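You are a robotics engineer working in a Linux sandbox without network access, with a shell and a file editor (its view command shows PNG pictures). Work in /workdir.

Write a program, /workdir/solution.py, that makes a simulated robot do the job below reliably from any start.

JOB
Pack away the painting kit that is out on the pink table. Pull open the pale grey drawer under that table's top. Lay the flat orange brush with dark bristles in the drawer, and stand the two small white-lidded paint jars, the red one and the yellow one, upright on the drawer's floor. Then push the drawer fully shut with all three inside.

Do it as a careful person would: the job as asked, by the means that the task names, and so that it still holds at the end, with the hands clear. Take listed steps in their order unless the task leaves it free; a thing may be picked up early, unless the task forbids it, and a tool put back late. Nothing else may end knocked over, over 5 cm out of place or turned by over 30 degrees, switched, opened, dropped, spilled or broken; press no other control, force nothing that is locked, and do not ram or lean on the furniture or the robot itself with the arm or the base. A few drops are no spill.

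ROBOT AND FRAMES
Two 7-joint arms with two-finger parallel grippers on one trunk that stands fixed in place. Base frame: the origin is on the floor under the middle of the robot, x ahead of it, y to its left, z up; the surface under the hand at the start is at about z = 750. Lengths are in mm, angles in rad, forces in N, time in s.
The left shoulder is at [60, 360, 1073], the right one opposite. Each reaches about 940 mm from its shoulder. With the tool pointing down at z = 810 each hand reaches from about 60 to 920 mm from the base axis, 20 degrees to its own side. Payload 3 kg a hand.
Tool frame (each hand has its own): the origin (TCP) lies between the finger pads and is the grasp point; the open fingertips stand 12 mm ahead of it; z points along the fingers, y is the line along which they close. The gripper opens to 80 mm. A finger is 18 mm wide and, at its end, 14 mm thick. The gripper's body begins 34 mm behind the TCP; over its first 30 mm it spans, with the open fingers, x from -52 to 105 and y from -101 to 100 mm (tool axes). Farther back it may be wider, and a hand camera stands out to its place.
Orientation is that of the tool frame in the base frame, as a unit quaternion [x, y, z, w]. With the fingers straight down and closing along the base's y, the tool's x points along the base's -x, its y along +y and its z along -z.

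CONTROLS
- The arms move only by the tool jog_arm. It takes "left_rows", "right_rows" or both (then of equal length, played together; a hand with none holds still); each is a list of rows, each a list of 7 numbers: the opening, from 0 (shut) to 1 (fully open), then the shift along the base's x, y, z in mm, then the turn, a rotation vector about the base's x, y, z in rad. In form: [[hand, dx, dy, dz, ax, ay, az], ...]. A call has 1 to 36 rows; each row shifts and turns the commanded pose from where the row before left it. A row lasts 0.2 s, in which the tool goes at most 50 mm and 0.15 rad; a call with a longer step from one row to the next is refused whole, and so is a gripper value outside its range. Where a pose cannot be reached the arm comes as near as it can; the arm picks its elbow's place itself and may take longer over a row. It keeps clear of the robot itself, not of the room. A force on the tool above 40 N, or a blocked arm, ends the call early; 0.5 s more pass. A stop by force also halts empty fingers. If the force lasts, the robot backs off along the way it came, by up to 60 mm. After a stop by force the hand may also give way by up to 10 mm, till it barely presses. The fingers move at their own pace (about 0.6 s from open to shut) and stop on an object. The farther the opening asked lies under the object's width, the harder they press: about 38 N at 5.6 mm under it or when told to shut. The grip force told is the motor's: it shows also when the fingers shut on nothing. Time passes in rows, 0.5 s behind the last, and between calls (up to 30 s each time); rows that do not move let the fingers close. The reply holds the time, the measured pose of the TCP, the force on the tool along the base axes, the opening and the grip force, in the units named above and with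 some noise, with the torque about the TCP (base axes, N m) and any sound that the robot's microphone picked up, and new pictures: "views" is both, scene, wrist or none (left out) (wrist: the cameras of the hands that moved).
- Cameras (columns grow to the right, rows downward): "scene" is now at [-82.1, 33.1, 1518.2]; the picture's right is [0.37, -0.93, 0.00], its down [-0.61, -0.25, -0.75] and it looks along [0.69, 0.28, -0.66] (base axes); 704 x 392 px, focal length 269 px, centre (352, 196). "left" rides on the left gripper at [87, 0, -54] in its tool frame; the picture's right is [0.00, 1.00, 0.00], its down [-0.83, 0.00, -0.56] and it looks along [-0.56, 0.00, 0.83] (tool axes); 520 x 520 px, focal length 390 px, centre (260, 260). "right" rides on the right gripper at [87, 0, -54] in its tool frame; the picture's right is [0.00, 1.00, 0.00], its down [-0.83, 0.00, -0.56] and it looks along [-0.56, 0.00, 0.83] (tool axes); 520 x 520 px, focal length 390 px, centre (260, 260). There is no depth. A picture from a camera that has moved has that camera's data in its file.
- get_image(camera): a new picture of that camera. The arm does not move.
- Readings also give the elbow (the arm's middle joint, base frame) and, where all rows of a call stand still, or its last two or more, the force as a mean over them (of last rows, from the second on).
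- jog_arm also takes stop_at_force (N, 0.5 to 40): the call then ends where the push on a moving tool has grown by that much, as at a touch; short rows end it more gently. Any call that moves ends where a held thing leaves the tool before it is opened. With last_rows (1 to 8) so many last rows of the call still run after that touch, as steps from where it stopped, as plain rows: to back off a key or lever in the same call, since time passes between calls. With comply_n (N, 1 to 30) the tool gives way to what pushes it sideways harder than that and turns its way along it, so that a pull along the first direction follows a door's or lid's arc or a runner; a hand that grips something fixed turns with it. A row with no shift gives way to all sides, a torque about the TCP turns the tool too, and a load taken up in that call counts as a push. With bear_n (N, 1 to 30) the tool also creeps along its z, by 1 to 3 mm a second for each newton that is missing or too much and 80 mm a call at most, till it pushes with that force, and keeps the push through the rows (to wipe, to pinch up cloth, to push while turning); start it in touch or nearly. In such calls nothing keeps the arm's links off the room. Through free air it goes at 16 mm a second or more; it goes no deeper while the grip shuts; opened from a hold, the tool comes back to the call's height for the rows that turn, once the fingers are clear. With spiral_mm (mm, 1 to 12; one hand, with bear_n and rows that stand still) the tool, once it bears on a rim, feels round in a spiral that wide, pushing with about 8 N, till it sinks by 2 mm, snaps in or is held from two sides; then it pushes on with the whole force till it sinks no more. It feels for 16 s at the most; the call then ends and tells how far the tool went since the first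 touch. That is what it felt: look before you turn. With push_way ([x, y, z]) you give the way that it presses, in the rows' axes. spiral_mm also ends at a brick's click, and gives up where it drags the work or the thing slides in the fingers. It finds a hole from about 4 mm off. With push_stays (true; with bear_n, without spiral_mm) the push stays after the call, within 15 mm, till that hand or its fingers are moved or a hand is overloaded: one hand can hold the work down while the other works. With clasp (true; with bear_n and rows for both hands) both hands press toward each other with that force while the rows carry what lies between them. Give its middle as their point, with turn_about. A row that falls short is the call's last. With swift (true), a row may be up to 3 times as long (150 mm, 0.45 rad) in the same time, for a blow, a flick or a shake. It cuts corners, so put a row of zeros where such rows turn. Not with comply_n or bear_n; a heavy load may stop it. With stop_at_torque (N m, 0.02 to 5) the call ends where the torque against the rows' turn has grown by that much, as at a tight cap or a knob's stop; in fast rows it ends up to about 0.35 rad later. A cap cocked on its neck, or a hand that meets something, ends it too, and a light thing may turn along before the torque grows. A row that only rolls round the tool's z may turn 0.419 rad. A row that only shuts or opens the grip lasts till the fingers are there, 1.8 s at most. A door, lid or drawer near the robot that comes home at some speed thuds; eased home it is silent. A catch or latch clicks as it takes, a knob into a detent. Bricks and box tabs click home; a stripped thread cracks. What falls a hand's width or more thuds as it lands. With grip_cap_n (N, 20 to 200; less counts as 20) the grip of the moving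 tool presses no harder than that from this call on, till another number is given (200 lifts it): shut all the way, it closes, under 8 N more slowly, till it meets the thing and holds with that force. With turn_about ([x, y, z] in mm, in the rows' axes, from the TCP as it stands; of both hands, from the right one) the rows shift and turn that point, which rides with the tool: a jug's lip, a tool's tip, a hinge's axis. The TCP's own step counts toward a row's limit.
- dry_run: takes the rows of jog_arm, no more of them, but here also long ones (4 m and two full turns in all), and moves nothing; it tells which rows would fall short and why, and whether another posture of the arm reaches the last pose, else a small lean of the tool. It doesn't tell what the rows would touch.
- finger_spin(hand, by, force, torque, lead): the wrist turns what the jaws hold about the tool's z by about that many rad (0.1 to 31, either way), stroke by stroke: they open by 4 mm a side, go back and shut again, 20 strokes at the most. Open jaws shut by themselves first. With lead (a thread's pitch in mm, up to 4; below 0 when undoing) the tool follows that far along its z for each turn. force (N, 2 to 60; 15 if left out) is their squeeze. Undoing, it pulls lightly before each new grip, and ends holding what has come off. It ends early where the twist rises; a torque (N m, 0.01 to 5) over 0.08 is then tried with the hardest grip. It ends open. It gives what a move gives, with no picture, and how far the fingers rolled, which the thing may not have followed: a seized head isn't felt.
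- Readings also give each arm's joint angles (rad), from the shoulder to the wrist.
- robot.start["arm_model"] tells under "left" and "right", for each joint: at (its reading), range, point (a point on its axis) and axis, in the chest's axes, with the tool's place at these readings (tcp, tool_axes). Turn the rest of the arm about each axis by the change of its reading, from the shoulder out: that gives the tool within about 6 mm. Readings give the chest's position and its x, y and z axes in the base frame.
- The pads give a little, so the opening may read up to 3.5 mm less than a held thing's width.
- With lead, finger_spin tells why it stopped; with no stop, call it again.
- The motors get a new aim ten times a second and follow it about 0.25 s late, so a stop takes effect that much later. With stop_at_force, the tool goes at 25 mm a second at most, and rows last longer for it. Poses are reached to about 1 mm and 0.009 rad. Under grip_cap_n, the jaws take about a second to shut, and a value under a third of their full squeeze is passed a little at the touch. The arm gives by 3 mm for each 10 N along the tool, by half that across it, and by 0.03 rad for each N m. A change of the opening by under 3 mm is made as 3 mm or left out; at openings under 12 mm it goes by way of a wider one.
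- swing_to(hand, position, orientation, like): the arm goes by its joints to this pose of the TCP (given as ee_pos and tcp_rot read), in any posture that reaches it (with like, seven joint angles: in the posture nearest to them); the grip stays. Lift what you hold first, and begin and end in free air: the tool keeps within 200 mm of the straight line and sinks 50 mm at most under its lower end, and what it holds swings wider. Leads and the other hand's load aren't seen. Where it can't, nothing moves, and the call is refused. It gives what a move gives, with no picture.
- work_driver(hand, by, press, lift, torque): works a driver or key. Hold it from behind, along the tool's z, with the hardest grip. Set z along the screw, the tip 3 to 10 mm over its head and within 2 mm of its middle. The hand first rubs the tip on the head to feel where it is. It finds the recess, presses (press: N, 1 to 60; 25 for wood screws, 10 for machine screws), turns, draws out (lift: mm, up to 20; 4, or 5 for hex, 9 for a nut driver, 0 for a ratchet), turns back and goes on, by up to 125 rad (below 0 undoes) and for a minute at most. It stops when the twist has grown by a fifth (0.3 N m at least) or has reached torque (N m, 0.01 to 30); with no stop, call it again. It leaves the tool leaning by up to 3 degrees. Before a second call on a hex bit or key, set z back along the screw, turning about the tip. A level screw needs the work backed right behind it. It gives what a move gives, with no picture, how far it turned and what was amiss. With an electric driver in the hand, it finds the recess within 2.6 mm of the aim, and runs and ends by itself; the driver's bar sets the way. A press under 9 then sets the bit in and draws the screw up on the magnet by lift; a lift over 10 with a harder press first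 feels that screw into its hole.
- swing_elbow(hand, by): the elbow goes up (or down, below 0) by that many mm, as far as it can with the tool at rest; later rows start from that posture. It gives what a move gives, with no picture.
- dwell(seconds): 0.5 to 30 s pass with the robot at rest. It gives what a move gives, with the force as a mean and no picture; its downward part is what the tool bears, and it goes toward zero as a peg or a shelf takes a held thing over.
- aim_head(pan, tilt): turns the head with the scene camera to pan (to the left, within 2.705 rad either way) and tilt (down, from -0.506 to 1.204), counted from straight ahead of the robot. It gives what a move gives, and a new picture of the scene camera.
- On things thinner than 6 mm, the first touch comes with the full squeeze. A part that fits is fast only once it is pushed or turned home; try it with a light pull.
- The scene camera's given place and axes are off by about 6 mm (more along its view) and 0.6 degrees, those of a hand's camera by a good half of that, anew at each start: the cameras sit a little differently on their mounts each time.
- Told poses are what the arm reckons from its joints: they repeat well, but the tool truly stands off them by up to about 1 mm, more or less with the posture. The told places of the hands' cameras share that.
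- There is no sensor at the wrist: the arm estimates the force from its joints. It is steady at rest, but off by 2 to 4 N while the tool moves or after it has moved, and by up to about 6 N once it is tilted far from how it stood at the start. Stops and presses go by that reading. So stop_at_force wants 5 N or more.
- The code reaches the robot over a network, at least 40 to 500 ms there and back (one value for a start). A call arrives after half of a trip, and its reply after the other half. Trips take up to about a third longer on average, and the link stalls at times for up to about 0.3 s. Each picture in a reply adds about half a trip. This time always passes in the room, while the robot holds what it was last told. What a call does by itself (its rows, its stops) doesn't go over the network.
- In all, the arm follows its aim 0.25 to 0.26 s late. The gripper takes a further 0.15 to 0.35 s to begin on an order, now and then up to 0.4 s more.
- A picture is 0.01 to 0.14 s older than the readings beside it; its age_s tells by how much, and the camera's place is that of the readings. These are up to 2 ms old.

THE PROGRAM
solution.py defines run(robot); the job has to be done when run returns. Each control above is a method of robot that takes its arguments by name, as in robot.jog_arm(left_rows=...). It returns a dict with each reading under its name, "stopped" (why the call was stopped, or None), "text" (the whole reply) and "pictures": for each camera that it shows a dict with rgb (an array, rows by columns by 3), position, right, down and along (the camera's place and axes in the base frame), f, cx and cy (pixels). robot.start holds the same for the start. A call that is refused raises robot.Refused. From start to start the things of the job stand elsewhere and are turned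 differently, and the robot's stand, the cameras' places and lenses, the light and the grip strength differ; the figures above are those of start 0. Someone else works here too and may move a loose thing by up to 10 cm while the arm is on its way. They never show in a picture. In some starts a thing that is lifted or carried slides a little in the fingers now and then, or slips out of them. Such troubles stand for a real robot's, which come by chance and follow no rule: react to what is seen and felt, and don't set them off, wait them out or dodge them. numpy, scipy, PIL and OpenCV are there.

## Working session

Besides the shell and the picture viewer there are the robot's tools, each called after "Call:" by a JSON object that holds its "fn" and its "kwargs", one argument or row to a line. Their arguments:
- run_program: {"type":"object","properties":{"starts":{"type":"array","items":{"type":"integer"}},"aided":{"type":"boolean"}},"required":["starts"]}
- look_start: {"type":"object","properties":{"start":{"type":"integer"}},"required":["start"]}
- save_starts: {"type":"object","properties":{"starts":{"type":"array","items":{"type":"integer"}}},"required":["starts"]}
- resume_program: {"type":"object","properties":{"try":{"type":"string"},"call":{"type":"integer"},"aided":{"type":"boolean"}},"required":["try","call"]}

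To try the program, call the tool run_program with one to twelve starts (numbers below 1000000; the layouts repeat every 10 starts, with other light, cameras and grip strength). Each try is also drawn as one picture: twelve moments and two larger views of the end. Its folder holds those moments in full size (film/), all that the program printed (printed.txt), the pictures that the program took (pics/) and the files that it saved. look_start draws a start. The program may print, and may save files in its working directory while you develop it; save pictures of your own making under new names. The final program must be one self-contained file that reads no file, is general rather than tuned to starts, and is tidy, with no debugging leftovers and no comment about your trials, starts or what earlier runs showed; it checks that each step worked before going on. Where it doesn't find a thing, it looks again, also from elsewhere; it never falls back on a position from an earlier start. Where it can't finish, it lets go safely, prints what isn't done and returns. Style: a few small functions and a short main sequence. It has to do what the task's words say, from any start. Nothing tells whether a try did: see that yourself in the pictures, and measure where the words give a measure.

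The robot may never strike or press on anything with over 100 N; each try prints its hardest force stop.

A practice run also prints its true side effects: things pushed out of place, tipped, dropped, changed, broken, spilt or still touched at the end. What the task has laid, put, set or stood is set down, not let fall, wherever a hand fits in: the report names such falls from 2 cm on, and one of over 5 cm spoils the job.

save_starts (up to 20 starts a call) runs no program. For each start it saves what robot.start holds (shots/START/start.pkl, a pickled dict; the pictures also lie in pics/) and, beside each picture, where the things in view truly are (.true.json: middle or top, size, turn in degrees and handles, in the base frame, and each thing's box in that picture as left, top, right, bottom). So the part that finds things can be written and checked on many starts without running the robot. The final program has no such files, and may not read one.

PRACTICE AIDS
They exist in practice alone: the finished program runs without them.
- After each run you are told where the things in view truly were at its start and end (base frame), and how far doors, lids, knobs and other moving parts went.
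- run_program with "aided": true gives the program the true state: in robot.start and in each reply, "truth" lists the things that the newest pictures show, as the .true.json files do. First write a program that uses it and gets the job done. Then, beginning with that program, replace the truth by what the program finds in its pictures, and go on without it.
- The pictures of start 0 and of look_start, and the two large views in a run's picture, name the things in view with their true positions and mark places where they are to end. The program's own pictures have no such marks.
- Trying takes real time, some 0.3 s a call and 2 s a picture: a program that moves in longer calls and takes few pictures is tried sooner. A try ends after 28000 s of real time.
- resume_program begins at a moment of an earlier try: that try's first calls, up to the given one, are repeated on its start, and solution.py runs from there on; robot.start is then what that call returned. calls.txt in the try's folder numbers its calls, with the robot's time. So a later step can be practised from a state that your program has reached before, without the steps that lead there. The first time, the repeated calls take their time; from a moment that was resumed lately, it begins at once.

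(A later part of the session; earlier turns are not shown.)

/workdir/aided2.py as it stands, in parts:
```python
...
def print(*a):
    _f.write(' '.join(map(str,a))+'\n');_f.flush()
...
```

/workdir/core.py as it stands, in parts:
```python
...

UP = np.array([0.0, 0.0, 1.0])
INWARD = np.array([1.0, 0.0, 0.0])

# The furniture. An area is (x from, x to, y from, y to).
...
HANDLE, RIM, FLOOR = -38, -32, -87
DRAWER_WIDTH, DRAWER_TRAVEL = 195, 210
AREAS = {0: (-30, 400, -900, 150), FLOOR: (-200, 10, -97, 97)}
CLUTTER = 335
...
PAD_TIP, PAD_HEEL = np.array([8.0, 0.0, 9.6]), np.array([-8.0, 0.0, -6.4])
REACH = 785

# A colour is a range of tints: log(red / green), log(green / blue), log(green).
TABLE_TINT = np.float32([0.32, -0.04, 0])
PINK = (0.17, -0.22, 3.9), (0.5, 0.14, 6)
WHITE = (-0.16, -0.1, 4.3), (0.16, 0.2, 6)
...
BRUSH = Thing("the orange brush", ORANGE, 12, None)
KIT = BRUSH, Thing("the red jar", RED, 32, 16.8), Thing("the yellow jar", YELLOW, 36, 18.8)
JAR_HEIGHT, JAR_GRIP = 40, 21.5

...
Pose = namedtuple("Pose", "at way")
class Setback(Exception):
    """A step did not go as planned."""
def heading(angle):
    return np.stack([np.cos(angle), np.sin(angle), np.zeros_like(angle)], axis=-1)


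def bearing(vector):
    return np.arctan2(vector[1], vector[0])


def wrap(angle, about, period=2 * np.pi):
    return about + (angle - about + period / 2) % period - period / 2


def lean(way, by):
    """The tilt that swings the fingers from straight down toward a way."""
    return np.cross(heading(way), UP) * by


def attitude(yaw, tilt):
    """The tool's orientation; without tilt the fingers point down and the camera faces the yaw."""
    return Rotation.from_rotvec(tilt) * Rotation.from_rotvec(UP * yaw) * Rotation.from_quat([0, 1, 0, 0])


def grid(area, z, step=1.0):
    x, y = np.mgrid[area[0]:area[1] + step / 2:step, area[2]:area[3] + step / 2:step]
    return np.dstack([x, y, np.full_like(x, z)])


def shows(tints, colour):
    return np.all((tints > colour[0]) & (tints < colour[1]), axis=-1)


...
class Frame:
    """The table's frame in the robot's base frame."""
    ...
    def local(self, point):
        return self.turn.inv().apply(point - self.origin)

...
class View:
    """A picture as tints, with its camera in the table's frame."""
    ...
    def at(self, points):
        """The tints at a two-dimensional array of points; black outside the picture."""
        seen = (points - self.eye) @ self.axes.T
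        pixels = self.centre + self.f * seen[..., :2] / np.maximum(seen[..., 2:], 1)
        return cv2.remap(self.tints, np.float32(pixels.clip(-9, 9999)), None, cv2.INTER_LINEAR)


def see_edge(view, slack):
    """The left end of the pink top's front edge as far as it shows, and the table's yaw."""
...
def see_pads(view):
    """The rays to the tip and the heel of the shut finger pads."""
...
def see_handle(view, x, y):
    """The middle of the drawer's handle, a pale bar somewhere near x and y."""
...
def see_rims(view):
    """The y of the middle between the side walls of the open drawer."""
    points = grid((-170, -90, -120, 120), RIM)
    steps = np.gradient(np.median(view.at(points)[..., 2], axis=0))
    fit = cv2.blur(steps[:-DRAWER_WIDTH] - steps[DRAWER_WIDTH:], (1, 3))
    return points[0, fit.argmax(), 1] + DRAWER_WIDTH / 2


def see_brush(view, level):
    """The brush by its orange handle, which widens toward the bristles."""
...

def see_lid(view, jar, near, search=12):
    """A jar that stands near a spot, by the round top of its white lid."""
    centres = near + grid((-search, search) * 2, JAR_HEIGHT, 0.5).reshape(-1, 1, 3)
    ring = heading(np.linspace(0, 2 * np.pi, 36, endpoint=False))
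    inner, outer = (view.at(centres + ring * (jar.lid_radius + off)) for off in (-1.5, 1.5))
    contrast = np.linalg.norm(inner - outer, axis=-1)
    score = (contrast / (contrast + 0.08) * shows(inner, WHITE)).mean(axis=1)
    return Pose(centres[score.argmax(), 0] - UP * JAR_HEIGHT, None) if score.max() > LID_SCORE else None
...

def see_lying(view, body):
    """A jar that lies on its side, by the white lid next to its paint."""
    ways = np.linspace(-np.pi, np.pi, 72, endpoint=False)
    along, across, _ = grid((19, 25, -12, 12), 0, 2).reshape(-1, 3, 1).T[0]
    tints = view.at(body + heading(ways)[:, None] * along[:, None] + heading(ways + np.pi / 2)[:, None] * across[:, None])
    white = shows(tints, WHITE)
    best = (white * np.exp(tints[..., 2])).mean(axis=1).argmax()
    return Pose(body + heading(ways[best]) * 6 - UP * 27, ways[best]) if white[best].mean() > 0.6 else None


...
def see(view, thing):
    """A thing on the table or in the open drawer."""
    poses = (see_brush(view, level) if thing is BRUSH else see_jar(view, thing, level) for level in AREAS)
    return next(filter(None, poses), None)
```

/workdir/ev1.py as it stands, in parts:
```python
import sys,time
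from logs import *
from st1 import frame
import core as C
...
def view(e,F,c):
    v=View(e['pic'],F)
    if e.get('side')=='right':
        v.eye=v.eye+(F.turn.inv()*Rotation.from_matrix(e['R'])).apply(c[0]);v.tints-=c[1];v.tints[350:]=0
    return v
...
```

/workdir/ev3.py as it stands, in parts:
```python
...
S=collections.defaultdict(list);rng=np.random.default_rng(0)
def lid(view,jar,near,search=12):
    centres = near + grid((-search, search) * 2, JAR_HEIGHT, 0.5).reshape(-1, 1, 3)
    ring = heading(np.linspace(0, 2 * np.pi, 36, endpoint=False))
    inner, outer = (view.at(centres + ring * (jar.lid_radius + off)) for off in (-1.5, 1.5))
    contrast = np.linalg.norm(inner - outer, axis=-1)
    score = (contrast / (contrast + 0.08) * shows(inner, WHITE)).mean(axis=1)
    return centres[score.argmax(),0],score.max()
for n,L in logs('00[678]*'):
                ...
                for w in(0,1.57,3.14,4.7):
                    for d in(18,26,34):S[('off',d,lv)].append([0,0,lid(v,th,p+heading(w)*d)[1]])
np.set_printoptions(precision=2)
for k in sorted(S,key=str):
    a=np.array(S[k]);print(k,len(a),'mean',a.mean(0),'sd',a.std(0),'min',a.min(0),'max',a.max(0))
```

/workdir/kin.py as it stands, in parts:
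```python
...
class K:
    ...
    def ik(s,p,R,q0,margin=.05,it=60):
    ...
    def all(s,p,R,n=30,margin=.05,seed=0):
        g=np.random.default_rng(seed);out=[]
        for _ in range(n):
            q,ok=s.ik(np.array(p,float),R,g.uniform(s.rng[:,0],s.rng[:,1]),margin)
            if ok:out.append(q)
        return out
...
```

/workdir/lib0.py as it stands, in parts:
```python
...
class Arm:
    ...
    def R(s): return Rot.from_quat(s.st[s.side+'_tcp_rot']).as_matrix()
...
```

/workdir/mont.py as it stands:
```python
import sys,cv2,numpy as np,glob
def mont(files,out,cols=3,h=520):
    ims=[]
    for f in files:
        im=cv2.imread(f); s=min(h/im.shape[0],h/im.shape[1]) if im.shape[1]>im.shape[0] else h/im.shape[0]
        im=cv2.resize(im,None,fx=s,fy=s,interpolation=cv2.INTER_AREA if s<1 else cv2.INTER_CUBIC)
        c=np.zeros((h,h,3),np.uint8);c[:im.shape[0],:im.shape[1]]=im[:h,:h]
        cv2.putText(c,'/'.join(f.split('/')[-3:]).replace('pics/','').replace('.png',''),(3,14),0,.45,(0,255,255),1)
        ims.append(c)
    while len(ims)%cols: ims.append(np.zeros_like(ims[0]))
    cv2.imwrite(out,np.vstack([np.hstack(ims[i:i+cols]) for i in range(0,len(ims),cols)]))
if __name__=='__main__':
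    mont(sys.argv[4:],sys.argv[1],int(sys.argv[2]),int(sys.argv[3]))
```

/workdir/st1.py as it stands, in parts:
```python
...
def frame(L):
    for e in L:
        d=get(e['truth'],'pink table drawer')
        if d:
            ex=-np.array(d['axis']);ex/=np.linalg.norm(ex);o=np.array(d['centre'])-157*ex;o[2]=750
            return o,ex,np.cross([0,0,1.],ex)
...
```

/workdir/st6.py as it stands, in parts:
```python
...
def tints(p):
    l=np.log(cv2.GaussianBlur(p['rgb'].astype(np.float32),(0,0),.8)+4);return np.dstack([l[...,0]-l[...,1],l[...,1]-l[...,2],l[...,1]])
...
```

```bash
cd /workdir && python3 - <<'E'
s=open('ev3.py').read()
a=s.index("    inner, outer =");b=s.index("    return centres")
s=s[:a]+'''    inside, inner, outer = (view.at(centres + ring * (jar.lid_radius + off)) for off in OFF)
    step, slope = np.linalg.norm(outer - inner, axis=-1), np.linalg.norm(inner - inside, axis=-1)
    score = (step / (step + K1 * slope + K2) * shows(inner, WHITE)).mean(axis=1)
'''+s[b:]
s=s.replace("def lid(","import sys\nOFF=eval(sys.argv[1]);K1=float(sys.argv[2]);K2=float(sys.argv[3])\ndef lid(")
s=s[:s.index("for k in sorted")]+'''
for lv in(0,-87):
    pos=np.vstack([S[k] for k in S if len(k)==4 and k[2]==lv and not k[3]]);neg=np.vstack([S[k] for k in S if (k[0]=='off' and k[2]==lv and k[1]>18) or (k[0]=='neg' and lv) or (len(k)==4 and k[2]==lv and k[3])])
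    print(sys.argv[1:],lv,'err',pos[:,:2].std(0),abs(pos[:,:2]).max(),'pos',np.percentile(pos[:,2],[0,10,50]),'neg',np.percentile(neg[:,2],[50,90,100]))
'''
s=s.replace("for d in(18,26,34)","for d in(26,34)")
open('ev3.py','w').write(s)
E
nproc; for a in "(-4.5,-1.5,1.5) 2 .03" "(-4.5,-1.5,1.5) 4 .02" "(-5,-2,1) 3 .02" "(-4,-1.5,1) 3 .02" "(-7,-1.5,1.5) 2 .02" "(-10,-1.5,1.5) 2 .02"; do OMP_NUM_THREADS=1 python3 ev3.py $a & done; wait
```

```text
2
['(-4.5,-1.5,1.5)', '4', '.02'] 0 err [0.72 0.65] 2.055891243447533 pos [0.66 0.68 0.71] neg [0.1  0.14 0.31]
['(-4.5,-1.5,1.5)', '4', '.02'] -87 err [0.95 0.73] 2.3033536027380705 pos [0.55 0.59 0.72] neg [0.29 0.34 0.4 ]
['(-10,-1.5,1.5)', '2', '.02'] 0 err [0.83 0.58] 2.5178107697284418 pos [0.72 0.74 0.77] neg [0.1  0.16 0.3 ]
['(-10,-1.5,1.5)', '2', '.02'] -87 err [1.02 0.77] 2.3033536027380705 pos [0.53 0.61 0.76] neg [0.31 0.38 0.47]
['(-5,-2,1)', '3', '.02'] 0 err [0.8  0.67] 2.5178107697284418 pos [0.74 0.77 0.8 ] neg [0.12 0.16 0.34]
['(-5,-2,1)', '3', '.02'] -87 err [1.02 0.75] 2.429428408565691 pos [0.59 0.64 0.79] neg [0.33 0.39 0.43]
['(-4,-1.5,1)', '3', '.02'] 0 err [0.75 0.68] 2.5178107697284418 pos [0.7  0.72 0.75] neg [0.11 0.15 0.3 ]
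['(-4,-1.5,1)', '3', '.02'] -87 err [0.93 0.74] 2.0639385354763107 pos [0.6  0.63 0.75] neg [0.32 0.37 0.42]
['(-4.5,-1.5,1.5)', '2', '.03'] 0 err [0.75 0.65] 2.055891243447533 pos [0.74 0.76 0.78] neg [0.12 0.16 0.34]
['(-4.5,-1.5,1.5)', '2', '.03'] -87 err [0.97 0.74] 2.3033536027380705 pos [0.62 0.65 0.77] neg [0.35 0.42 0.46]
['(-7,-1.5,1.5)', '2', '.02'] 0 err [0.76 0.65] 2.5178107697284418 pos [0.75 0.76 0.79] neg [0.12 0.16 0.32]
['(-7,-1.5,1.5)', '2', '.02'] -87 err [1.01 0.75] 2.3033536027380705 pos [0.59 0.64 0.77] neg [0.34 0.4  0.45]
```

```bash
cd /workdir && cat kin.py | head -50; grep -h "stop=[^N]" runs/00[678]*/trace.txt | sed 's/.*stop=//' | cut -c1-110 | sed 's/[0-9.]\+/N/g' | sort | uniq -c | sort -rn | head; head -20 runs/008_start0/calls.txt | cut -c1-200; ls runs/008_start0 runs/008_start0/pics | head -20
```

```text
import numpy as np,pickle
from scipy.spatial.transform import Rotation as Rot
from scipy.optimize import least_squares
from lib0 import orient
S=pickle.load(open('/workdir/shots/0/start.pkl','rb'))
class K:
    def __init__(s,side):
        m=S['arm_model'][side];s.at=np.array(m['at']);s.rng=np.array(m['range']);o=np.array([0,0,1073.])
        s.pt=np.array(m['point'])+o;s.ax=np.array(m['axis']);s.ax/=np.linalg.norm(s.ax,axis=1)[:,None];s.tcp=np.array(m['tcp'])+o;s.R=np.array(m['tool_axes']).T
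    def fk(s,q):
        R=np.eye(3);t=np.zeros(3);P=[];A=[]
        Rs=Rot.from_rotvec(s.ax*(q-s.at)[:,None]).as_matrix()
        for i in range(7):
            P.append(R@s.pt[i]+t);A.append(R@s.ax[i])
            t=t+R@(s.pt[i]-Rs[i]@s.pt[i]);R=R@Rs[i]
        return R@s.tcp+t,R@s.R,np.array(P),np.array(A)
    def ik(s,p,R,q0,margin=.05,it=60):
        q=np.array(q0,float)
        for _ in range(it):
            x,Rx,P,A=s.fk(q)
            e=np.r_[(p-x)/300,Rot.from_matrix(R@Rx.T).as_rotvec()]
            if np.linalg.norm(e)<1e-3:return q,True
            J=np.vstack([np.cross(A,x-P).T/300,A.T])
            free=np.ones(7,bool)
            for k in range(3):
                Jf=J*free
                dq=Jf.T@np.linalg.solve(Jf@Jf.T+1e-3*np.eye(6),e)
                bad=((q<=s.rng[:,0]+margin+1e-6)&(dq<0))|((q>=s.rng[:,1]-margin-1e-6)&(dq>0))
                if not bad.any():break
                free&=~bad
            dq*=min(1,.4/max(1e-9,np.abs(dq).max()))
            q=np.clip(q+dq,s.rng[:,0]+margin,s.rng[:,1]-margin)
        return q,False
    def all(s,p,R,n=30,margin=.05,seed=0):
        g=np.random.default_rng(seed);out=[]
        for _ in range(n):
            q,ok=s.ik(np.array(p,float),R,g.uniform(s.rng[:,0],s.rng[:,1]),margin)
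            if ok:out.append(q)
        return out
    def marg(s,q): return np.minimum(q-s.rng[:,0],s.rng[:,1]-q).min()
    137 stopped in row N (right hand): the force on the tool changed by as much as was asked; the commanded pose now l
     36 stopped in row N (left hand): the force on the tool changed by as much as was asked; the commanded pose now li
     11 stopped in row N (right hand): the force on the tool changed by as much as was asked; the commanded pose now 
      1 stopped in row N (right hand): the held thing left the tool; the commanded pose is now the measured one []
1 1.3 s jog_arm
2 3.7 s jog_arm
3 4.5 s jog_arm
4 8.0 s jog_arm
5 9.3 s aim_head
6 14.1 s jog_arm
7 14.2 s get_image
8 15.8 s jog_arm
9 15.9 s get_image
10 19.0 s jog_arm
11 22.5 s jog_arm
12 23.7 s jog_arm
13 26.1 s jog_arm
14 27.2 s jog_arm
15 29.2 s jog_arm
16 31.4 s jog_arm
17 33.6 s jog_arm
18 34.4 s jog_arm
19 36.0 s jog_arm
20 38.4 s jog_arm
runs/008_start0:
calls.txt
film
film.png
log.pkl
pics
printed.txt
solution.py
trace.txt

runs/008_start0/pics:
000_left.json
000_left.png
000_right.json
000_right.png
000_scene.json
000_scene.png
006_scene.json
006_scene.png
008_right.json
```

```bash
cd /workdir && cat > st8.py <<'E'
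from kin import *
from core import attitude,lean,heading,UP
k=K('right');sh=np.array([60,-360,0.]);az=.4
def reach(z,th,far,back=0):
    q=k.at.copy();R=attitude(az+(np.pi if far else 0),lean(az,th)).as_matrix()
    if far:q[6]-=np.pi*np.sign(q[6]-1e-9) if 0 else 0
    qs=k.all(sh+heading(az)*700+UP*z,R,12);q=min(qs,key=lambda q:abs(q[2])+abs(q[4]))
    for d in range(700,1000,3):
        q2,ok=k.ik(sh+heading(az)*d+UP*z-R[:,2]*back,R,q,margin=.03)
        if not ok:return d-3
        q=q2
for th in(0,.2,.3,.45,.6,.85,1.):
    print(th,[reach(z,th,th>0,b) for z,b in((762,0),(771,0),(816,0),(771,95),(684,0))])
E
python3 st8.py; grep -h "stop=[^N]" runs/008_start0/trace.txt | sed 's/.*stop=//' | head -2
```

```text
0 [799, 799, 805, 805, 784]
0.2 [835, 835, 841, 865, 817]
0.3 [850, 853, 859, 889, 829]
0.45 [868, 871, 880, 925, 847]
0.6 [883, 886, 895, 955, 856]
0.85 [814, 814, 820, 892, 856]
stopped in row 9 (right hand): the force on the tool changed by as much as was asked; the commanded pose now lies on the row's line, as far along as the tool got []
stopped in row 3 (right hand): the force on the tool changed by as much as was asked; the commanded pose now lies on the row's line, as far along as the tool got []Traceback (most recent call last):
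  File "/workdir/st8.py", line 13, in <module>
    print(th,[reach(z,th,th>0,b) for z,b in((762,0),(771,0),(816,0),(771,95),(684,0))])
              ~~~~~^^^^^^^^^^^^^
  File "/workdir/st8.py", line 7, in reach
    qs=k.all(sh+heading(az)*700+UP*z,R,12);q=min(qs,key=lambda q:abs(q[2])+abs(q[4]))
                                             ~~~^^^^^^^^^^^^^^^^^^^^^^^^^^^^^^^^^^^^^
ValueError: min() iterable argument is empty
```

```bash
cd /workdir && cat > st9.py <<'E'
from kin import *
from core import attitude,lean,heading,UP
np.set_printoptions(precision=2,suppress=True)
k=K('right');sh=np.array([60,-360,0.]);az=.4
print(k.rng.T)
for th in(.6,.85,1.):
    for d in(500,600,700,740,800,860,880,900,920):
        R=attitude(az+np.pi,lean(az,th)).as_matrix()
        qs=k.all(sh+heading(az)*d+UP*771,R,25,margin=.03)
        print(th,d,len(qs),min(qs,key=lambda q:abs(q[2])+abs(q[4])) if qs else '')
E
python3 st9.py
```

```text
[[-2.86 -1.73 -2.86  0.1  -2.86 -0.58 -3.65]
 [ 2.86  1.73  2.86  3.04  2.86  3.12  2.08]]
0.6 500 12 [-0.05  0.54  0.36  2.24 -2.81  0.22 -0.54]
0.6 600 16 [ 0.3   0.72  0.14  2.27  0.18 -0.45 -3.35]
0.6 700 17 [ 0.41  0.85 -0.04  1.91 -0.14 -0.22 -3.  ]
0.6 740 15 [ 0.4   0.93 -0.    1.74 -0.05 -0.13 -3.1 ]
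0.6 800 10 [ 0.4   1.07  0.    1.44 -0.02  0.03 -3.12]
0.6 860 9 [ 0.42  1.29 -0.02  1.    0.05  0.26 -3.17]
0.6 880 9 [ 0.42  1.43 -0.04  0.72  0.06  0.39 -3.17]
0.6 900 0 
0.6 920 0 
0.85 500 0 
0.85 600 13 [-0.36  0.82  0.68  2.07 -2.83  0.46 -0.8 ]
0.85 700 12 [ 0.09  0.89  0.29  1.61 -2.83  0.19 -0.55]
0.85 740 15 [ 0.41  1.01 -0.02  1.76 -0.02 -0.48 -3.11]
0.85 800 17 [ 0.37  1.14  0.08  1.47  0.16 -0.32 -3.35]
0.85 860 12 [ 0.37  1.33 -0.01  1.07 -0.23 -0.11 -2.93]
0.85 880 11 [ 0.36  1.44  0.04  0.86 -0.2  -0.   -2.99]
0.85 900 0 
0.85 920 0 
1.0 500 0 
1.0 600 0 
1.0 700 9 [-0.66  1.45  1.08  1.8  -2.83  0.6  -1.49]
1.0 740 13 [ 1.06  1.14 -0.72  1.56  2.83  0.39  0.98]
1.0 800 14 [ 0.29  1.22  0.2   1.44  0.14 -0.51 -3.44]
1.0 860 15 [ 0.36  1.41  0.19  1.01  0.31 -0.29 -3.6 ]
1.0 880 10 [ 0.37  1.53 -0.07  0.76 -0.39 -0.16 -2.72]
1.0 900 0 
1.0 920 0 
```

```bash
cd /workdir && python3 - <<'E'
s=open('core.py').read()
a=s.index("def see_lid(");b=s.index("def see_lying(")
s=s[:a]+'''def see_lid(view, jar, near):
    """A jar that stands near a spot, by the round top of its white lid."""
    centres = near + grid((-12, 12, -12, 12), JAR_HEIGHT, 0.5).reshape(-1, 1, 3)
    ring = heading(np.linspace(0, 2 * np.pi, 36, endpoint=False))
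    inside, inner, outer = (view.at(centres + ring * (jar.lid_radius + off)) for off in (-4, -1.5, 1))
    step, slope = np.linalg.norm(outer - inner, axis=-1), np.linalg.norm(inner - inside, axis=-1)
    score = (step / (step + 3 * slope + 0.02) * shows(inner, WHITE)).mean(axis=1)
    return Pose(centres[score.argmax(), 0] - UP * JAR_HEIGHT, None) if score.max() > 0.5 else None


'''+s[b:]
s=s.replace("REACH = 785\n","REACH = 795\nFINGER_ROWS = slice(350, None)\n")
s=s.replace("INWARD = np.array([1.0, 0.0, 0.0])\n","INWARD, LEFT, UP = np.eye(3)\nLEVEL = INWARD + LEFT\nNO_TILT = np.zeros(3)\n").replace("UP = np.array([0.0, 0.0, 1.0])\n","")
s=s.replace("JAR_HEIGHT, JAR_GRIP = 40, 21.5","JAR_HEIGHT, CARRY_HEIGHT = 40, 66")
s+='''

def see_room(view, arm, near):
    """A spot on bare table, well within an arm's reach and not far from a place."""
    points = grid((0, CLUTTER, -500, 150), 0, 5)
    bare = cv2.medianBlur(np.uint8(shows(view.at(points), PINK)), 5)
    room = 5 * cv2.distanceTransform(bare, cv2.DIST_L2, 5)
    usable = (arm.distance(points) < 735) & (points[..., 0] >= 70) & (room > 45)
    if not usable.any():
        raise Setback("there is no room on the table")
    worth = room.clip(0, 110) - 0.2 * np.linalg.norm(points - near, axis=-1)
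    return points[usable][worth[usable].argmax()]


class Arm:
    """One arm with its gripper and camera, moved in the table's frame."""

    def __init__(self, robot, side, frame):
        self.robot, self.side, self.frame = robot, side, frame
        self.sign = 1 if side == "left" else -1
        self.reading, self.opening = robot.start, 80
        self.camera_shift = self.colour_cast = None

    @property
    def at(self):
        return self.frame.local(np.array(self.reading[self.side + "_ee_pos"]))

    @property
    def rotation(self):
        return self.frame.turn.inv() * Rotation.from_quat(self.reading[self.side + "_tcp_rot"])

    @property
    def width(self):
        return self.reading[self.side + "_width"]

    def outward(self, point):
        return (point - self.frame.local(np.array([60, 360 * self.sign, 0]))) * LEVEL

    def distance(self, point):
        return np.linalg.norm(self.outward(point), axis=-1)

    def posture(self):
        """The tool's yaw, counted within the wrist's range, and its tilt."""
        fingers = self.rotation.apply(UP)
        tilt = lean(bearing(fingers), np.arctan2(np.hypot(*fingers[:2]), -fingers[2]))
        yaw = bearing((Rotation.from_rotvec(-tilt) * self.rotation).apply(-INWARD))
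        return wrap(yaw, bearing(self.outward(self.at)) - 0.8 * self.sign), tilt

    def move(self, to=None, yaw=None, tilt=None, opening=None, step=35, **options):
        """Go straight to a pose; what is left out stays. Returns why it was stopped, if it was."""
        yaw_now, tilt_now = self.posture()
        yaw, tilt = yaw_now if yaw is None else yaw, tilt_now if tilt is None else tilt
        shift = np.zeros(3) if to is None else to - self.at
        self.opening = self.opening if opening is None else opening
        turn = abs(yaw - yaw_now) + np.linalg.norm(tilt - tilt_now)
        count = int(max(np.linalg.norm(shift) / step, turn / 0.14)) + 1
        path = [attitude(*both) for both in zip(np.linspace(yaw_now, yaw, count + 1), np.linspace(tilt_now, tilt, count + 1))]
        rows = [np.r_[self.opening / 80, shift / count, (b * a.inv()).as_rotvec()].tolist() for a, b in zip(path, path[1:])]
        for first in range(0, count, 36):
            self.reading = self.robot.jog_arm(**{self.side + "_rows": rows[first:first + 36]}, **options)
            if self.reading["stopped"]:
                break
        return self.reading["stopped"]

    def go(self, to, *pose, **options):
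        """A move that has to get there."""
        stopped = self.move(to, *pose, **options)
        if stopped or np.linalg.norm(self.at - to) > 8:
            raise Setback(stopped or f"the {self.side} hand fell short")

    def feel(self, to, force=9):
        """Creep toward a place till something is in the way; true if something is."""
        for _ in range(4):
            before = self.at
            if not self.move(to, step=4, stop_at_force=force):
                return False
            if np.linalg.norm(self.at - before) < 2:
                break
        return True

    def picture(self):
        self.reading = self.robot.get_image(camera=self.side)
        return View(self.reading["pictures"][self.side], self.frame)

    def look(self):
        """The hand camera's corrected view, without the fingers."""
        view = self.picture()
        view.eye += self.rotation.apply(self.camera_shift)
        view.tints -= self.colour_cast
        view.tints[FINGER_ROWS] = 0
        return view

    def calibrate(self):
        """Learn the camera's true place from the shut pads, and its colour cast from the table."""
        for y in (0, -50, -100, -150):
            self.go([40, y, 90], 0, NO_TILT, 0)
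            view = self.picture()
            rays, pink = see_pads(view), view.tints[shows(view.tints, PINK)]
            if rays is not None and len(pink) > 20000:
                depth = np.linalg.lstsq(np.c_[rays[0], -rays[1]], self.rotation.apply(PAD_TIP - PAD_HEEL), rcond=None)[0][0]
                self.camera_shift = PAD_TIP + self.rotation.inv().apply(self.at - depth * rays[0] - view.eye)
                self.colour_cast = (np.median(pink, axis=0) - TABLE_TINT) * LEVEL
                return
        raise Setback(f"the {self.side} camera does not see its fingers")

    def let_go(self):
        """Set down what is held, open a little and rise clear."""
        if self.opening == 0 and self.width > 9:
            self.feel(self.at * LEVEL + UP * (FLOOR + 8))
        self.withdraw()

    def withdraw(self):
        tilt = self.posture()[1]
        if self.opening == 0 and self.width > 3:
            self.move(opening=self.width + 19)
        if np.linalg.norm(tilt) > 1.2:
            self.move(self.at - 22 * self.rotation.apply(UP))
            self.move(self.at + 60 * UP, tilt=tilt * 0.65)
        self.move(self.at * LEVEL + UP * max(self.at[2], 90))

    def park(self):
        self.move(self.frame.local(np.array([400, 500 * self.sign, 1030])),
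                  0.3 * self.sign - self.frame.turn.as_rotvec()[2], NO_TILT)


class Arms:
    """Both arms, of which one works while the other is parked."""

    def __init__(self, robot):
        self.robot, self.frame = robot, Frame()
        self.left, self.right = Arm(robot, "left", self.frame), Arm(robot, "right", self.frame)
        self.busy = self.right

    def take(self, arm):
        if arm is not self.busy:
            self.busy.park()
            self.busy = arm
        if arm.camera_shift is None:
            arm.calibrate()
        return arm

    def take_for(self, point):
        nearest = min(self.left, self.right, key=lambda arm: arm.distance(point))
        return self.take(self.busy if self.busy.distance(point) < 750 else nearest)

    def look_from(self, point, yaw=0, tilt=NO_TILT):
        arm = self.take_for(np.array(point))
        arm.go(point, -arm.sign * yaw, tilt)
        return arm.look()


def find_table(arms):
    """Lay the frame on the table's front edge, near its left end."""
    arms.left.park()
    arms.right.park()
    for pan in (0, -0.6, 0.6, -1.2, 1.2):
        edge = see_edge(View(arms.robot.aim_head(pan=pan, tilt=0.8)["pictures"]["scene"], arms.frame), 6)
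        if edge:
            arms.frame.move(*edge)
            arms.frame.move(-170 * LEFT)
            return
    raise Setback("the pink table is not in sight")


def find_drawer(arms):
    """Go along the table's edge till the handle shows, and lay the frame exactly there."""
    for y in (0, -150, -300, 120):
        view = arms.look_from([40, y, 90])
        edge, handle = see_edge(view, 2), see_handle(view, 0, y)
        if edge and handle is not None:
            end, yaw = edge
            left = heading(yaw + np.pi / 2)
            arms.frame.move(end + left * ((handle - end) @ left), yaw)
            return
    raise Setback("the drawer is not in sight")


def drawer_out(arms, *guesses):
    """How far the drawer stands out, seen from above where its handle may be."""
    for guess in guesses:
        handle = see_handle(arms.look_from([40 - guess, 0, 90]), -guess, 0)
        if handle is not None:
            return HANDLE_FRONT - handle[0]
    raise Setback("the drawer's handle is not in sight")


def pull_handle(arm, out):
    """Pinch the handle from the front and pull the drawer ajar."""
    bar, tilt = np.array([HANDLE_FRONT - out, 0, HANDLE]), lean(0, np.pi / 2 + 0.25)
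    ahead = attitude(np.pi / 2, tilt).apply(UP)
    arm.go([-100, 0, 90], np.pi / 2, NO_TILT)
    arm.go([-80 - out / 2, 0, 0], tilt=lean(0, 1.5))
    arm.go(bar - 30 * ahead, np.pi / 2, tilt, 20)
    arm.feel(bar + 3 * ahead, 8)
    arm.move(opening=0)
    if not 3 < arm.width < 9:
        raise Setback("the handle is not between the fingers")
    arm.move(arm.at - (AJAR - out) * INWARD, step=10, comply_n=5)
    arm.withdraw()


def pull_front(arm, out):
    """Reach in behind the drawer's front and draw it out to its stop."""
    arm.go([32 - out, 0, 30], 0, NO_TILT, 0)
    arm.go([32 - out, 0, -30], step=8, stop_at_force=12)
    arm.go([min(32 - out, -175), 0, -30], step=12)
    arm.feel([-200, 0, -30], 12)
    arm.go(arm.at + 10 * INWARD)
    arm.withdraw()


def open_drawer(arms):
    arm = arms.take(arms.right)
    out = drawer_out(arms, 0, AJAR, 150, DRAWER_TRAVEL)
    if out < AJAR - 12:
        pull_handle(arm, out)
        out = drawer_out(arms, AJAR, 0)
    if AJAR - 12 <= out < DRAWER_TRAVEL - 10:
        pull_front(arm, out)
        out = drawer_out(arms, DRAWER_TRAVEL, 150, AJAR)
    if out < DRAWER_TRAVEL - 10:
        raise Setback("the drawer has not come out far enough")
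    arms.frame.move(LEFT * see_rims(arms.look_from(OVER_DRAWER)))


def search(arms, thing):
    """Look over the table and into the drawer till a thing shows; gives its pose and that view."""
    forward = lean(0, 0.42)
    for outlook in (([-60, -130, 235], 0, forward), ([-60, -450, 235], 0, forward), (OVER_DRAWER,),
                    ([-60, 20, 235], 0, forward), ([-230, 0, 100],), ([-30, 0, 70], np.pi),
                    ([20, -280, 260], 0, forward)):
        view = arms.look_from(*outlook)
        pose = see(view, thing)
        if pose:
            return pose, view
    raise Setback(f"{thing.name} is not in sight")


def reaching(arm, point):
    """The outward tilt that the hand needs to get to a point."""
    beyond = arm.distance(point) - REACH
    return lean(bearing(arm.outward(point)), min(0.3 + max(beyond - 35, 0) / 170, 0.75) if beyond > 0 else 0)


def grasp_for(arm, pose):
    """The hand's yaw and tilt for a thing. A tilted hand has its camera on top if it can."""
    out, tilt = bearing(arm.outward(pose.at)), reaching(arm, pose.at)
    if pose.way is not None:
        return wrap(pose.way, out - 0.4 * arm.sign, np.pi), tilt * min(1, 0.45 / (np.linalg.norm(tilt) + 1e-9))
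    if pose.at[2] < -1:
        return 0, NO_TILT
    return out - np.pi * arm.sign if tilt.any() else out, tilt


def pick_up(arm, thing, pose, yaw, tilt):
    """Look at a thing once more from close by, grip it and lift it."""
    back = -attitude(yaw, tilt).apply(UP)
    height = 12 if thing is BRUSH else 19.5 if tilt.any() else 21.5
    arm.go(pose.at + UP * height + back * (100 - pose.at[2] / 2), yaw, tilt, thing.width + (20 if pose.at[2] < -1 else 30))
    seen = see_lid(arm.look(), thing, pose.at) if pose.way is None else see(arm.look(), thing)
    if not seen or np.linalg.norm(seen.at - pose.at) > 20:
        raise Setback(f"{thing.name} is no longer where it was")
    if pose.way is not None and seen.way is not None:
        yaw = wrap(seen.way, yaw, np.pi)
    grip = seen.at + UP * height
    arm.go(grip + back * 45, yaw, tilt)
    if thing is BRUSH:
        arm.feel(grip - UP * 5)
        arm.go(arm.at + UP * 1.5)
    else:
        arm.go(grip, step=8, stop_at_force=12)
    arm.move(opening=0)
    carry(arm, thing, arm.at * LEVEL + UP * CARRY_HEIGHT)


def carry(arm, thing, to, *pose):
    """Move with a thing in the hand, and make sure that it is still there."""
    arm.go(to, *pose, step=20)
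    if not -6 < arm.width - thing.width < 6:
        raise Setback(f"{thing.name} is not in the hand")


def set_down(arm, thing, spot, *pose):
    carry(arm, thing, spot * LEVEL + UP * CARRY_HEIGHT, *pose)
    carry(arm, thing, spot + UP * (28 if thing is BRUSH else 42))
    if not arm.feel(spot + UP * 6):
        raise Setback(f"{thing.name} met nothing to rest on")
    arm.withdraw()


def stand_up(arm, jar, pose, spot):
    """Lay a fallen jar crosswise to the arm, then take it from the lid's side and tip it up."""
    yaw, tilt = grasp_for(arm, pose)
    pick_up(arm, jar, pose, yaw, tilt)
    base_way = bearing(arm.outward(spot)) - np.pi / 2 * arm.sign
    turn = wrap(base_way + np.pi - pose.way, bearing(arm.outward(spot)) - 0.8 * arm.sign - yaw)
    set_down(arm, jar, spot, yaw + turn, Rotation.from_rotvec(UP * turn).apply(tilt))
    pick_up(arm, jar, Pose(spot, base_way + np.pi), base_way, lean(base_way, 0.45))
    set_down(arm, jar, spot, None, lean(arm.posture()[0], -0.85))


def drag_nearer(arm, pose):
    """Put the shut fingers on a brush that is too far off to be gripped, and slide it nearer."""
    out = bearing(arm.outward(pose.at))
    arm.go(pose.at + UP * CARRY_HEIGHT, out - np.pi * arm.sign, reaching(arm, pose.at + 20 * heading(out)), 0)
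    arm.feel(pose.at + UP * 8)
    arm.move(arm.at - heading(out) * (arm.distance(pose.at) - 750), step=8)
    arm.withdraw()


def jar_spot(packed):
    """The spot in the drawer that is farthest from the brush and leaves the other jar alone."""
    spots = grid((-152, -74, -36, 36), FLOOR, 6).reshape(-1, 3)
    room = np.zeros(len(spots))
    for pose in packed.values():
        if pose.way is None:
            room -= 999 * (abs(spots - pose.at)[:, 0] < 55)
        else:
            room += abs((spots - pose.at) @ heading(pose.way + np.pi / 2))
    return spots[room.argmax()]


def pack(arms, thing, packed):
    """Bring a thing into the drawer; first, if need be, nearer or onto its base."""
    for _ in range(4):
        pose, view = search(arms, thing)
        if thing is BRUSH and pose.at[2] < -1:
            return pose
        arm = arms.take_for(pose.at)
        if thing is not BRUSH and pose.way is not None:
            stand_up(arm, thing, pose, see_room(view, arm, pose.at))
        elif arm.distance(pose.at) <= REACH:
            goal = Pose(np.array([-100, 0, FLOOR]), -np.pi / 4 * arm.sign) if thing is BRUSH else Pose(jar_spot(packed), None)
            pick_up(arm, thing, pose, *grasp_for(arm, pose))
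            carry(arm, thing, [40, goal.at[1], CARRY_HEIGHT], goal.way or 0)
            set_down(arm, thing, goal.at)
            return goal
        elif thing is BRUSH:
            drag_nearer(arm, pose)
        else:
            spot = see_room(view, arm, pose.at)
            pick_up(arm, thing, pose, *grasp_for(arm, pose))
            set_down(arm, thing, spot)
    raise Setback(f"{thing.name} cannot be got hold of")


def still_packed(arms, packed):
    """Those of the packed things that a look into the drawer confirms."""
    view = arms.look_from(OVER_DRAWER)
    seen = {thing: see_brush(view, FLOOR) if thing is BRUSH else see_lid(view, thing, pose.at) for thing, pose in packed.items()}
    return {thing: pose for thing, pose in seen.items() if pose}


def fill_drawer(arms):
    packed = {}
    for _ in range(2 * len(KIT)):
        thing = next(thing for thing in KIT if thing not in packed)
        packed[thing] = persist(pack, arms, thing, packed)
        packed = still_packed(arms, packed)
        if len(packed) == len(KIT):
            return
    raise Setback(f"{thing.name} does not stay in its place")


def shut_drawer(arms):
    """Push the drawer home by its handle, with shut fingers."""
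    arm, out = arms.take(arms.right), drawer_out(arms, DRAWER_TRAVEL, 150, AJAR, 0)
    for force in (12, 20, 30):
        arm.go([-38 - out, 0, 30], 0, lean(0, 0.6), 0)
        arm.go([-38 - out, 0, -40], step=15)
        arm.move([-32, 0, -40], step=10)
        arm.feel([0, 0, -40], force)
        arm.go(arm.at - 30 * INWARD)
        arm.withdraw()
        out = drawer_out(arms, 0, AJAR, 150)
        if out < 2:
            return
    raise Setback("the drawer does not go home")


def persist(step, arms, *arguments, tries=5):
    """Do a step; after a setback, let go and try it again."""
    for tries_left in reversed(range(tries)):
        try:
            return step(arms, *arguments)
        except (Setback, arms.robot.Refused) as setback:
            print("Setback:", setback)
            arms.busy.let_go()
            if not tries_left:
                raise Setback(setback) from None


def run(robot):
    arms = Arms(robot)
    steps = [(find_table, 1), (find_drawer, 2), (open_drawer, 4), (fill_drawer, 1), (shut_drawer, 2)]
    try:
        while steps:
            persist(steps[0][0], arms, tries=steps[0][1])
            steps.pop(0)
    except Setback:
        print("Not done:", ", ".join(step.__name__.replace("_", " ") for step, _ in steps))
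    arms.busy.park()
'''
s=s.replace("DRAWER_WIDTH, DRAWER_TRAVEL = 195, 210\n","DRAWER_WIDTH, DRAWER_TRAVEL, HANDLE_FRONT, AJAR = 195, 210, -2, 80\nOVER_DRAWER = -140, 0, 130\n")
open('core.py','w').write(s)
E
cat > tail.py <<'E'


# ---- dev tracing ----
import functools, pickle
_f = open('trace.txt', 'w'); _depth = [0]; _robot = [None]
np.set_printoptions(precision=1, suppress=True)
def _s(x):
    if isinstance(x, Thing): return x.name[4:7]
    if isinstance(x, Pose): return f'P({x.at} {x.way if x.way is None else round(float(x.way), 2)})'
    if isinstance(x, Arm): return x.side[0].upper()
    if isinstance(x, (View, Arms, Frame)): return '.'
    if isinstance(x, dict): return '{' + ' '.join(_s(k) + ':' + _s(v) for k, v in x.items()) + '}'
    if isinstance(x, (tuple, list)): return '(' + ' '.join(map(_s, x)) + ')'
    if isinstance(x, float): return f'{x:.2f}'
    return str(x)[:60]
def _log(*a):
    _f.write(' ' * _depth[0] + ' '.join(map(str, a)) + '\n'); _f.flush()
def _wrap(name, quiet):
    fn = globals()[name]
    @functools.wraps(fn)
    def w(*a, **k):
        if not quiet: _log('>' + name, _s(a))
        _depth[0] += 1
        try: r = fn(*a, **k)
        except Setback as e:
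            _depth[0] -= 1; _log('!' + name, e); raise
        _depth[0] -= 1
        if quiet or r is not None: _log('=' + name, _s(a) if quiet else '', _s(r))
        return r
    globals()[name] = w
for _n in 'see see_edge see_handle see_rims see_lid see_room drawer_out still_packed'.split(): _wrap(_n, True)
for _n in 'find_table find_drawer open_drawer pull_handle pull_front search pick_up set_down stand_up drag_nearer pack shut_drawer'.split(): _wrap(_n, False)
_move = Arm.move
def _m(s, to=None, *a, **k):
    r = _move(s, to, *a, **k); R = s.reading; h = s.side
    _log(f"t={R['t']} {h[0]} at={s.at} err={'' if to is None else s.at - to} F={R[h + '_wrist_force']} w={s.width} q={np.round(R[h + '_joint angles'], 2).tolist()}",
         (r or '')[12:75], [l for l in R['text'].split('\n') if 'sound' in l or 'short' in l] or '')
    return r
Arm.move = _m
_run = run
def run(robot):
    _run(robot)
_park = Arm.park
def _p(s):
    _park(s); _log('frame', s.frame.origin, round(np.degrees(s.frame.turn.as_rotvec()[2]), 2), 'cam', s.camera_shift, None if s.colour_cast is None else s.colour_cast * 100)
Arm.park = _p
E
cat > mk.sh <<'E'
cat core.py tail.py $1 > solution.py; python3 -c "import solution"; rm -f trace.txt
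E
sh mk.sh; wc -l core.py
```

```text
635 core.py
```

Call:
{"fn": "run_program", "kwargs": {
  "starts": [0,2]
}}

```text
start 0: the program crashed; ended at 11 s after 6 calls; force stops 0; side effects: none; picture: runs/009_start0/film.png
truly, at the start (base frame, mm): pink table drawer middle [777.0, 137.0, 675.0], slid to 0.0 (shut 0.0, open 210.0); orange flat brush middle [780.0, 10.0, 753.0], turned -63.0 degrees; red paint jar middle [880.0, -120.0, 768.0], turned -90.0 degrees; yellow paint jar middle [860.0, 30.0, 768.0], turned -90.0 degrees; candle tin middle [609.0, 388.0, 763.0], turned -90.0 degrees; steel tweezers middle [668.0, 342.0, 754.0], turned 1.0 degrees; tweezers leaf middle [655.0, 350.0, 755.0], turned to -0.0 degrees (shut 6.0, open 0.0); curled wax shaving middle [703.0, 317.0, 751.0], turned -67.0 degrees; curled wax shaving middle [709.0, 326.0, 751.0], turned -42.0 degrees; curled wax shaving middle [716.0, 317.0, 751.0], turned 55.0 degrees; candle tin middle [687.0, 389.0, 763.0], turned -90.0 degrees; curled wax shaving middle [727.0, 329.0, 751.0], turned -2.0 degrees; candle tin middle [622.0, 450.0, 763.0], turned -90.0 degrees; boxed eraser middle [860.0, -260.0, 762.0], turned -90.0 degrees; curled wax shaving middle [728.0, 365.0, 751.0], turned 53.0 degrees; red paint jar lid middle [880.0, -120.0, 784.0], turned -90.0 degrees
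truly, at the end (base frame, mm): pink table drawer middle [777.0, 137.0, 675.0], slid to 0.0 (shut 0.0, open 210.0); orange flat brush middle [780.0, 10.0, 753.0], turned -63.0 degrees; red paint jar middle [880.0, -120.0, 768.0], turned -90.0 degrees; yellow paint jar middle [860.0, 30.0, 768.0], turned -90.0 degrees; steel tweezers middle [668.0, 342.0, 754.0], turned 1.0 degrees; yellow paint jar lid middle [860.0, 30.0, 784.0], turned -90.0 degrees; small film bag middle [843.0, 256.0, 752.0]; candle tin middle [687.0, 389.0, 763.0], turned -90.0 degrees; candle tin middle [609.0, 388.0, 763.0], turned -90.0 degrees; candle tin middle [622.0, 450.0, 763.0], turned -90.0 degrees; candle tin middle [689.0, 450.0, 763.0], turned -90.0 degrees; red paint jar lid middle [880.0, -120.0, 784.0], turned -90.0 degrees; clear craft case lid middle [1031.0, 91.0, 820.0], turned to -0.0 degrees (shut 0.0, open 170.0); candle tin middle [693.0, 511.0, 763.0], turned -90.0 degrees; candle tin middle [605.0, 511.0, 763.0], turned -90.0 degrees; clear craft case middle [1044.0, 91.0, 820.0], turned -90.0 degrees
truly, parts that move: pink table drawer slides from 0 (shut) to 210 (open) mm: 0 at the start, 0 to 0 on the way, 0 at the end; tweezers leaf turns from 6 (shut) to 0 (open) degrees: -0 at the start, -0 to -0 on the way, -0 at the end; hot plate dial turns from 0 (shut) to 243 (open) degrees: 0 at the start, 0 to 0 on the way, 0 at the end; upper organiser drawer slides from 0 (shut) to 62 (open) mm: 0 at the start, 0 to 0 on the way, 0 at the end; clear craft case lid turns from 0 (shut) to 170 (open) degrees: -0 at the start, -0 to -0 on the way, -0 at the end; lower organiser drawer slides from 0 (shut) to 62 (open) mm: 0 at the start, 0 to 0 on the way, 0 at the end
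Traceback (most recent call last):
  File "solution.py", line 677, in run
    _run(robot)
    ~~~~^^^^^^^
  File "solution.py", line 631, in run
    persist(steps[0][0], arms, tries=steps[0][1])
    ~~~~~~~^^^^^^^^^^^^^^^^^^^^^^^^^^^^^^^^^^^^^^
  File "solution.py", line 618, in persist
    return step(arms, *arguments)
  File "solution.py", line 659, in w
    try: r = fn(*a, **k)
             ~~^^^^^^^^^
  File "solution.py", line 401, in find_drawer
    view = arms.look_from([40, y, 90])
  File "solution.py", line 380, in look_from
    arm = self.take_for(np.array(point))
  File "solution.py", line 377, in take_for
    return self.take(self.busy if self.busy.distance(point) < 750 else nearest)
           ~~~~~~~~~^^^^^^^^^^^^^^^^^^^^^^^^^^^^^^^^^^^^^^^^^^^^^^^^^^^^^^^^^^^
  File "solution.py", line 372, in take
    arm.calibrate()
    ~~~~~~~~~~~~~^^
  File "solution.py", line 333, in calibrate
    depth = np.linalg.lstsq(np.c_[rays[0], -rays[1]], self.rotation.apply(PAD_TIP - PAD_HEEL), rcond=None)[0][0]
                                                      ^^^^^^^^^^^^^
  File "solution.py", line 263, in rotation
    return self.frame.turn.inv() * Rotation.from_quat(self.reading[self.side + "_tcp_rot"])
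                                                      ~~~~~~~~~~~~^^^^^^^^^^^^^^^^^^^^^^^^
KeyError: 'left_tcp_rot'

start 2: the program ran to its end; ended at 18 s after 8 calls; force stops 0; side effects: none; picture: runs/009_start2/film.png
truly, at the start (base frame, mm): pink table drawer middle [682.0, -346.0, 675.0], slid to 0.0 (shut 0.0, open 210.0); orange flat brush middle [438.0, -494.0, 753.0], turned -165.0 degrees; red paint jar middle [573.0, -601.0, 768.0], turned -135.0 degrees; yellow paint jar middle [665.0, -481.0, 768.0], turned -135.0 degrees; candle tin middle [740.0, -50.0, 763.0], turned -135.0 degrees; red paint jar lid middle [573.0, -601.0, 784.0], turned -135.0 degrees; steel tweezers middle [750.0, -125.0, 754.0], turned -44.0 degrees; tweezers leaf middle [746.0, -109.0, 755.0], turned to -0.0 degrees (shut 6.0, open 0.0); candle tin middle [793.0, -16.0, 763.0], turned -135.0 degrees; yellow paint jar lid middle [665.0, -481.0, 784.0], turned -135.0 degrees; candle tin middle [796.0, -105.0, 763.0], turned -135.0 degrees; candle tin middle [824.0, 40.0, 763.0], turned -135.0 degrees; curled wax shaving middle [757.0, -167.0, 751.0], turned -112.0 degrees; boxed eraser middle [460.0, -686.0, 762.0], turned -135.0 degrees; curled wax shaving middle [768.0, -164.0, 751.0], turned -87.0 degrees; curled wax shaving middle [766.0, -176.0, 751.0], turned 10.0 degrees
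truly, at the end (base frame, mm): pink table drawer middle [682.0, -346.0, 675.0], slid to 0.0 (shut 0.0, open 210.0); orange flat brush middle [438.0, -494.0, 753.0], turned -165.0 degrees; red paint jar middle [573.0, -601.0, 768.0], turned -135.0 degrees; yellow paint jar middle [665.0, -481.0, 768.0], turned -135.0 degrees; bright pink case lid middle [823.0, -616.0, 847.0], turned to 0.0 degrees (shut 0.0, open 170.0); snow globe middle [915.0, -456.0, 894.0], turned -135.0 degrees; clear craft case lid middle [829.0, -559.0, 820.0], turned to -0.0 degrees (shut 0.0, open 170.0); bright pink case middle [831.0, -625.0, 846.0], turned -135.0 degrees; clear craft case middle [838.0, -568.0, 820.0], turned -135.0 degrees; pale pink case lid middle [884.0, -555.0, 842.0], turned to 0.0 degrees (shut 0.0, open 170.0); pale pink case middle [892.0, -564.0, 841.0], turned -135.0 degrees; yellow paint jar lid middle [665.0, -481.0, 784.0], turned -135.0 degrees; pink bauble middle [767.0, -583.0, 785.0], turned -135.0 degrees; white marker middle [875.0, -615.0, 828.0], turned -135.0 degrees; red pen middle [841.0, -657.0, 826.0], turned -139.0 degrees; teal pen middle [823.0, -670.0, 828.0], turned -135.0 degrees
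truly, parts that move: pink table drawer slides from 0 (shut) to 210 (open) mm: 0 at the start, 0 to 0 on the way, 0 at the end; tweezers leaf turns from 6 (shut) to 0 (open) degrees: -0 at the start, -0 to -0 on the way, -0 at the end; bright pink case lid turns from 0 (shut) to 170 (open) degrees: 0 at the start, 0 to 0 on the way, 0 at the end; clear craft case lid turns from 0 (shut) to 170 (open) degrees: -0 at the start, -0 to -0 on the way, -0 at the end; pale pink case lid turns from 0 (shut) to 170 (open) degrees: 0 at the start, 0 to 0 on the way, 0 at the end
Setback: the right hand fell short
Setback: the right hand fell short
Not done: find drawer, open drawer, fill drawer, shut drawer
```

```bash
cd /workdir && cat runs/009_start2/trace.txt runs/009_start0/trace.txt | cut -c1-260
```

```text
>find_table (.)
 t=4.6 l at=[401.4 499.3 280.1] err=[ 1.4 -0.7  0.1] F=[0.8, -0.7, 0.1] w=79.9 q=[-0.01, -0.54, -0.37, 2.68, -0.22, 0.98, 0.09]  
 frame [  0.   0. 750.] 0.0 cam None None
 t=5.8 r at=[ 399.9 -500.   280.1] err=[-0.1  0.   0.1] F=[-0.1, -1.4, -0.3] w=79.9 q=[-0.39, -0.51, -0.0, 2.69, 0.0, 0.96, -0.09]  
 frame [  0.   0. 750.] 0.0 cam None None
 =see_edge (. 6) ([ 683. -119.   -0.] -0.78)
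>find_drawer (.)
 t=10.5 r at=[-163.9 -104.8   90.2] err=[-203.9 -104.8    0.2] F=[-1.0, -0.8, 0.4] w=0.0 q=[-0.18, -0.03, 0.67, 2.87, 0.07, 0.3, 1.2]  
!find_drawer the right hand fell short
t=11.4 r at=[-163.3 -104.6   89.9] err=[ 0.6  0.1 -0.3] F=[-0.8, -0.7, 0.2] w=0.0 q=[-0.18, -0.03, 0.67, 2.87, 0.08, 0.3, 1.2]  
>find_drawer (.)
 t=13.6 r at=[-92.5 112.4  89.8] err=[-132.5  112.4   -0.2] F=[-0.2, 0.5, -0.5] w=0.0 q=[-0.03, 0.52, 0.5, 2.09, -0.4, 0.64, 1.52]  
!find_drawer the right hand fell short
t=14.4 r at=[-92.3 112.   89.7] err=[ 0.2 -0.4 -0.3] F=[0.0, 0.4, 0.5] w=0.0 q=[-0.03, 0.51, 0.5, 2.09, -0.41, 0.63, 1.53]  
t=17.9 r at=[308.8 -69.5 280.4] err=[242.5 230.5   0.4] F=[0.3, 1.2, -0.9] w=0.0 q=[-0.62, 0.53, 0.51, 1.5, -0.26, 1.19, 0.23]  
frame [ 563.6 -240.   750. ] -44.63 cam None None
>find_table (.)
 t=2.4 l at=[399.8 500.2 279.7] err=[-0.2  0.2 -0.3] F=[1.0, 0.1, 0.4] w=80.1 q=[-0.18, -0.52, -0.21, 2.69, -0.12, 0.97, 0.01]  
 frame [  0.   0. 750.] 0.0 cam None None
 t=5.2 r at=[ 399.5 -499.9  279.5] err=[-0.5  0.1 -0.5] F=[0.6, 0.0, 3.6] w=80.1 q=[-0.15, -0.52, -0.24, 2.69, -0.14, 0.97, 0.02]  
 frame [  0.   0. 750.] 0.0 cam None None
 =see_edge (. 6) ([616.4 305.9  -0. ] 0.01)
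>find_drawer (.)
 t=7.4 r at=[-223.8 -633.2  280.7] err=[0.7 0.5 0.7] F=[-1.1, 0.3, 4.0] w=80.1 q=[-0.16, -0.52, -0.23, 2.69, -0.14, 0.97, 0.04]  
 frame [618.1 135.9 750. ] 0.58 cam None None
 t=11.0 l at=[37.  -3.2 89.6] err=[-3.  -3.2 -0.4] F=[0.5, 0.7, -0.2] w=0.0 q=[0.26, 0.58, 0.11, 1.87, -0.1, 0.69, 0.44]  
```

```bash
cd /workdir && python3 mont.py v/m.png 2 704 runs/009_start2/pics/003_scene.png runs/009_start0/pics/003_scene.png; ls runs/009_start2/pics
```

```text
000_left.json
000_left.png
000_right.json
000_right.png
000_scene.json
000_scene.png
004_scene.json
004_scene.png[ WARN:0@0.006] global loadsave.cpp:275 findDecoder imread_('runs/009_start2/pics/003_scene.png'): can't open/read file: check file path/integrity
Traceback (most recent call last):
  File "/workdir/mont.py", line 13, in <module>
    mont(sys.argv[4:],sys.argv[1],int(sys.argv[2]),int(sys.argv[3]))
    ~~~~^^^^^^^^^^^^^^^^^^^^^^^^^^^^^^^^^^^^^^^^^^^^^^^^^^^^^^^^^^^^
  File "/workdir/mont.py", line 5, in mont
    im=cv2.imread(f); s=min(h/im.shape[0],h/im.shape[1]) if im.shape[1]>im.shape[0] else h/im.shape[0]
                                                            ^^^^^^^^
AttributeError: 'NoneType' object has no attribute 'shape'
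```

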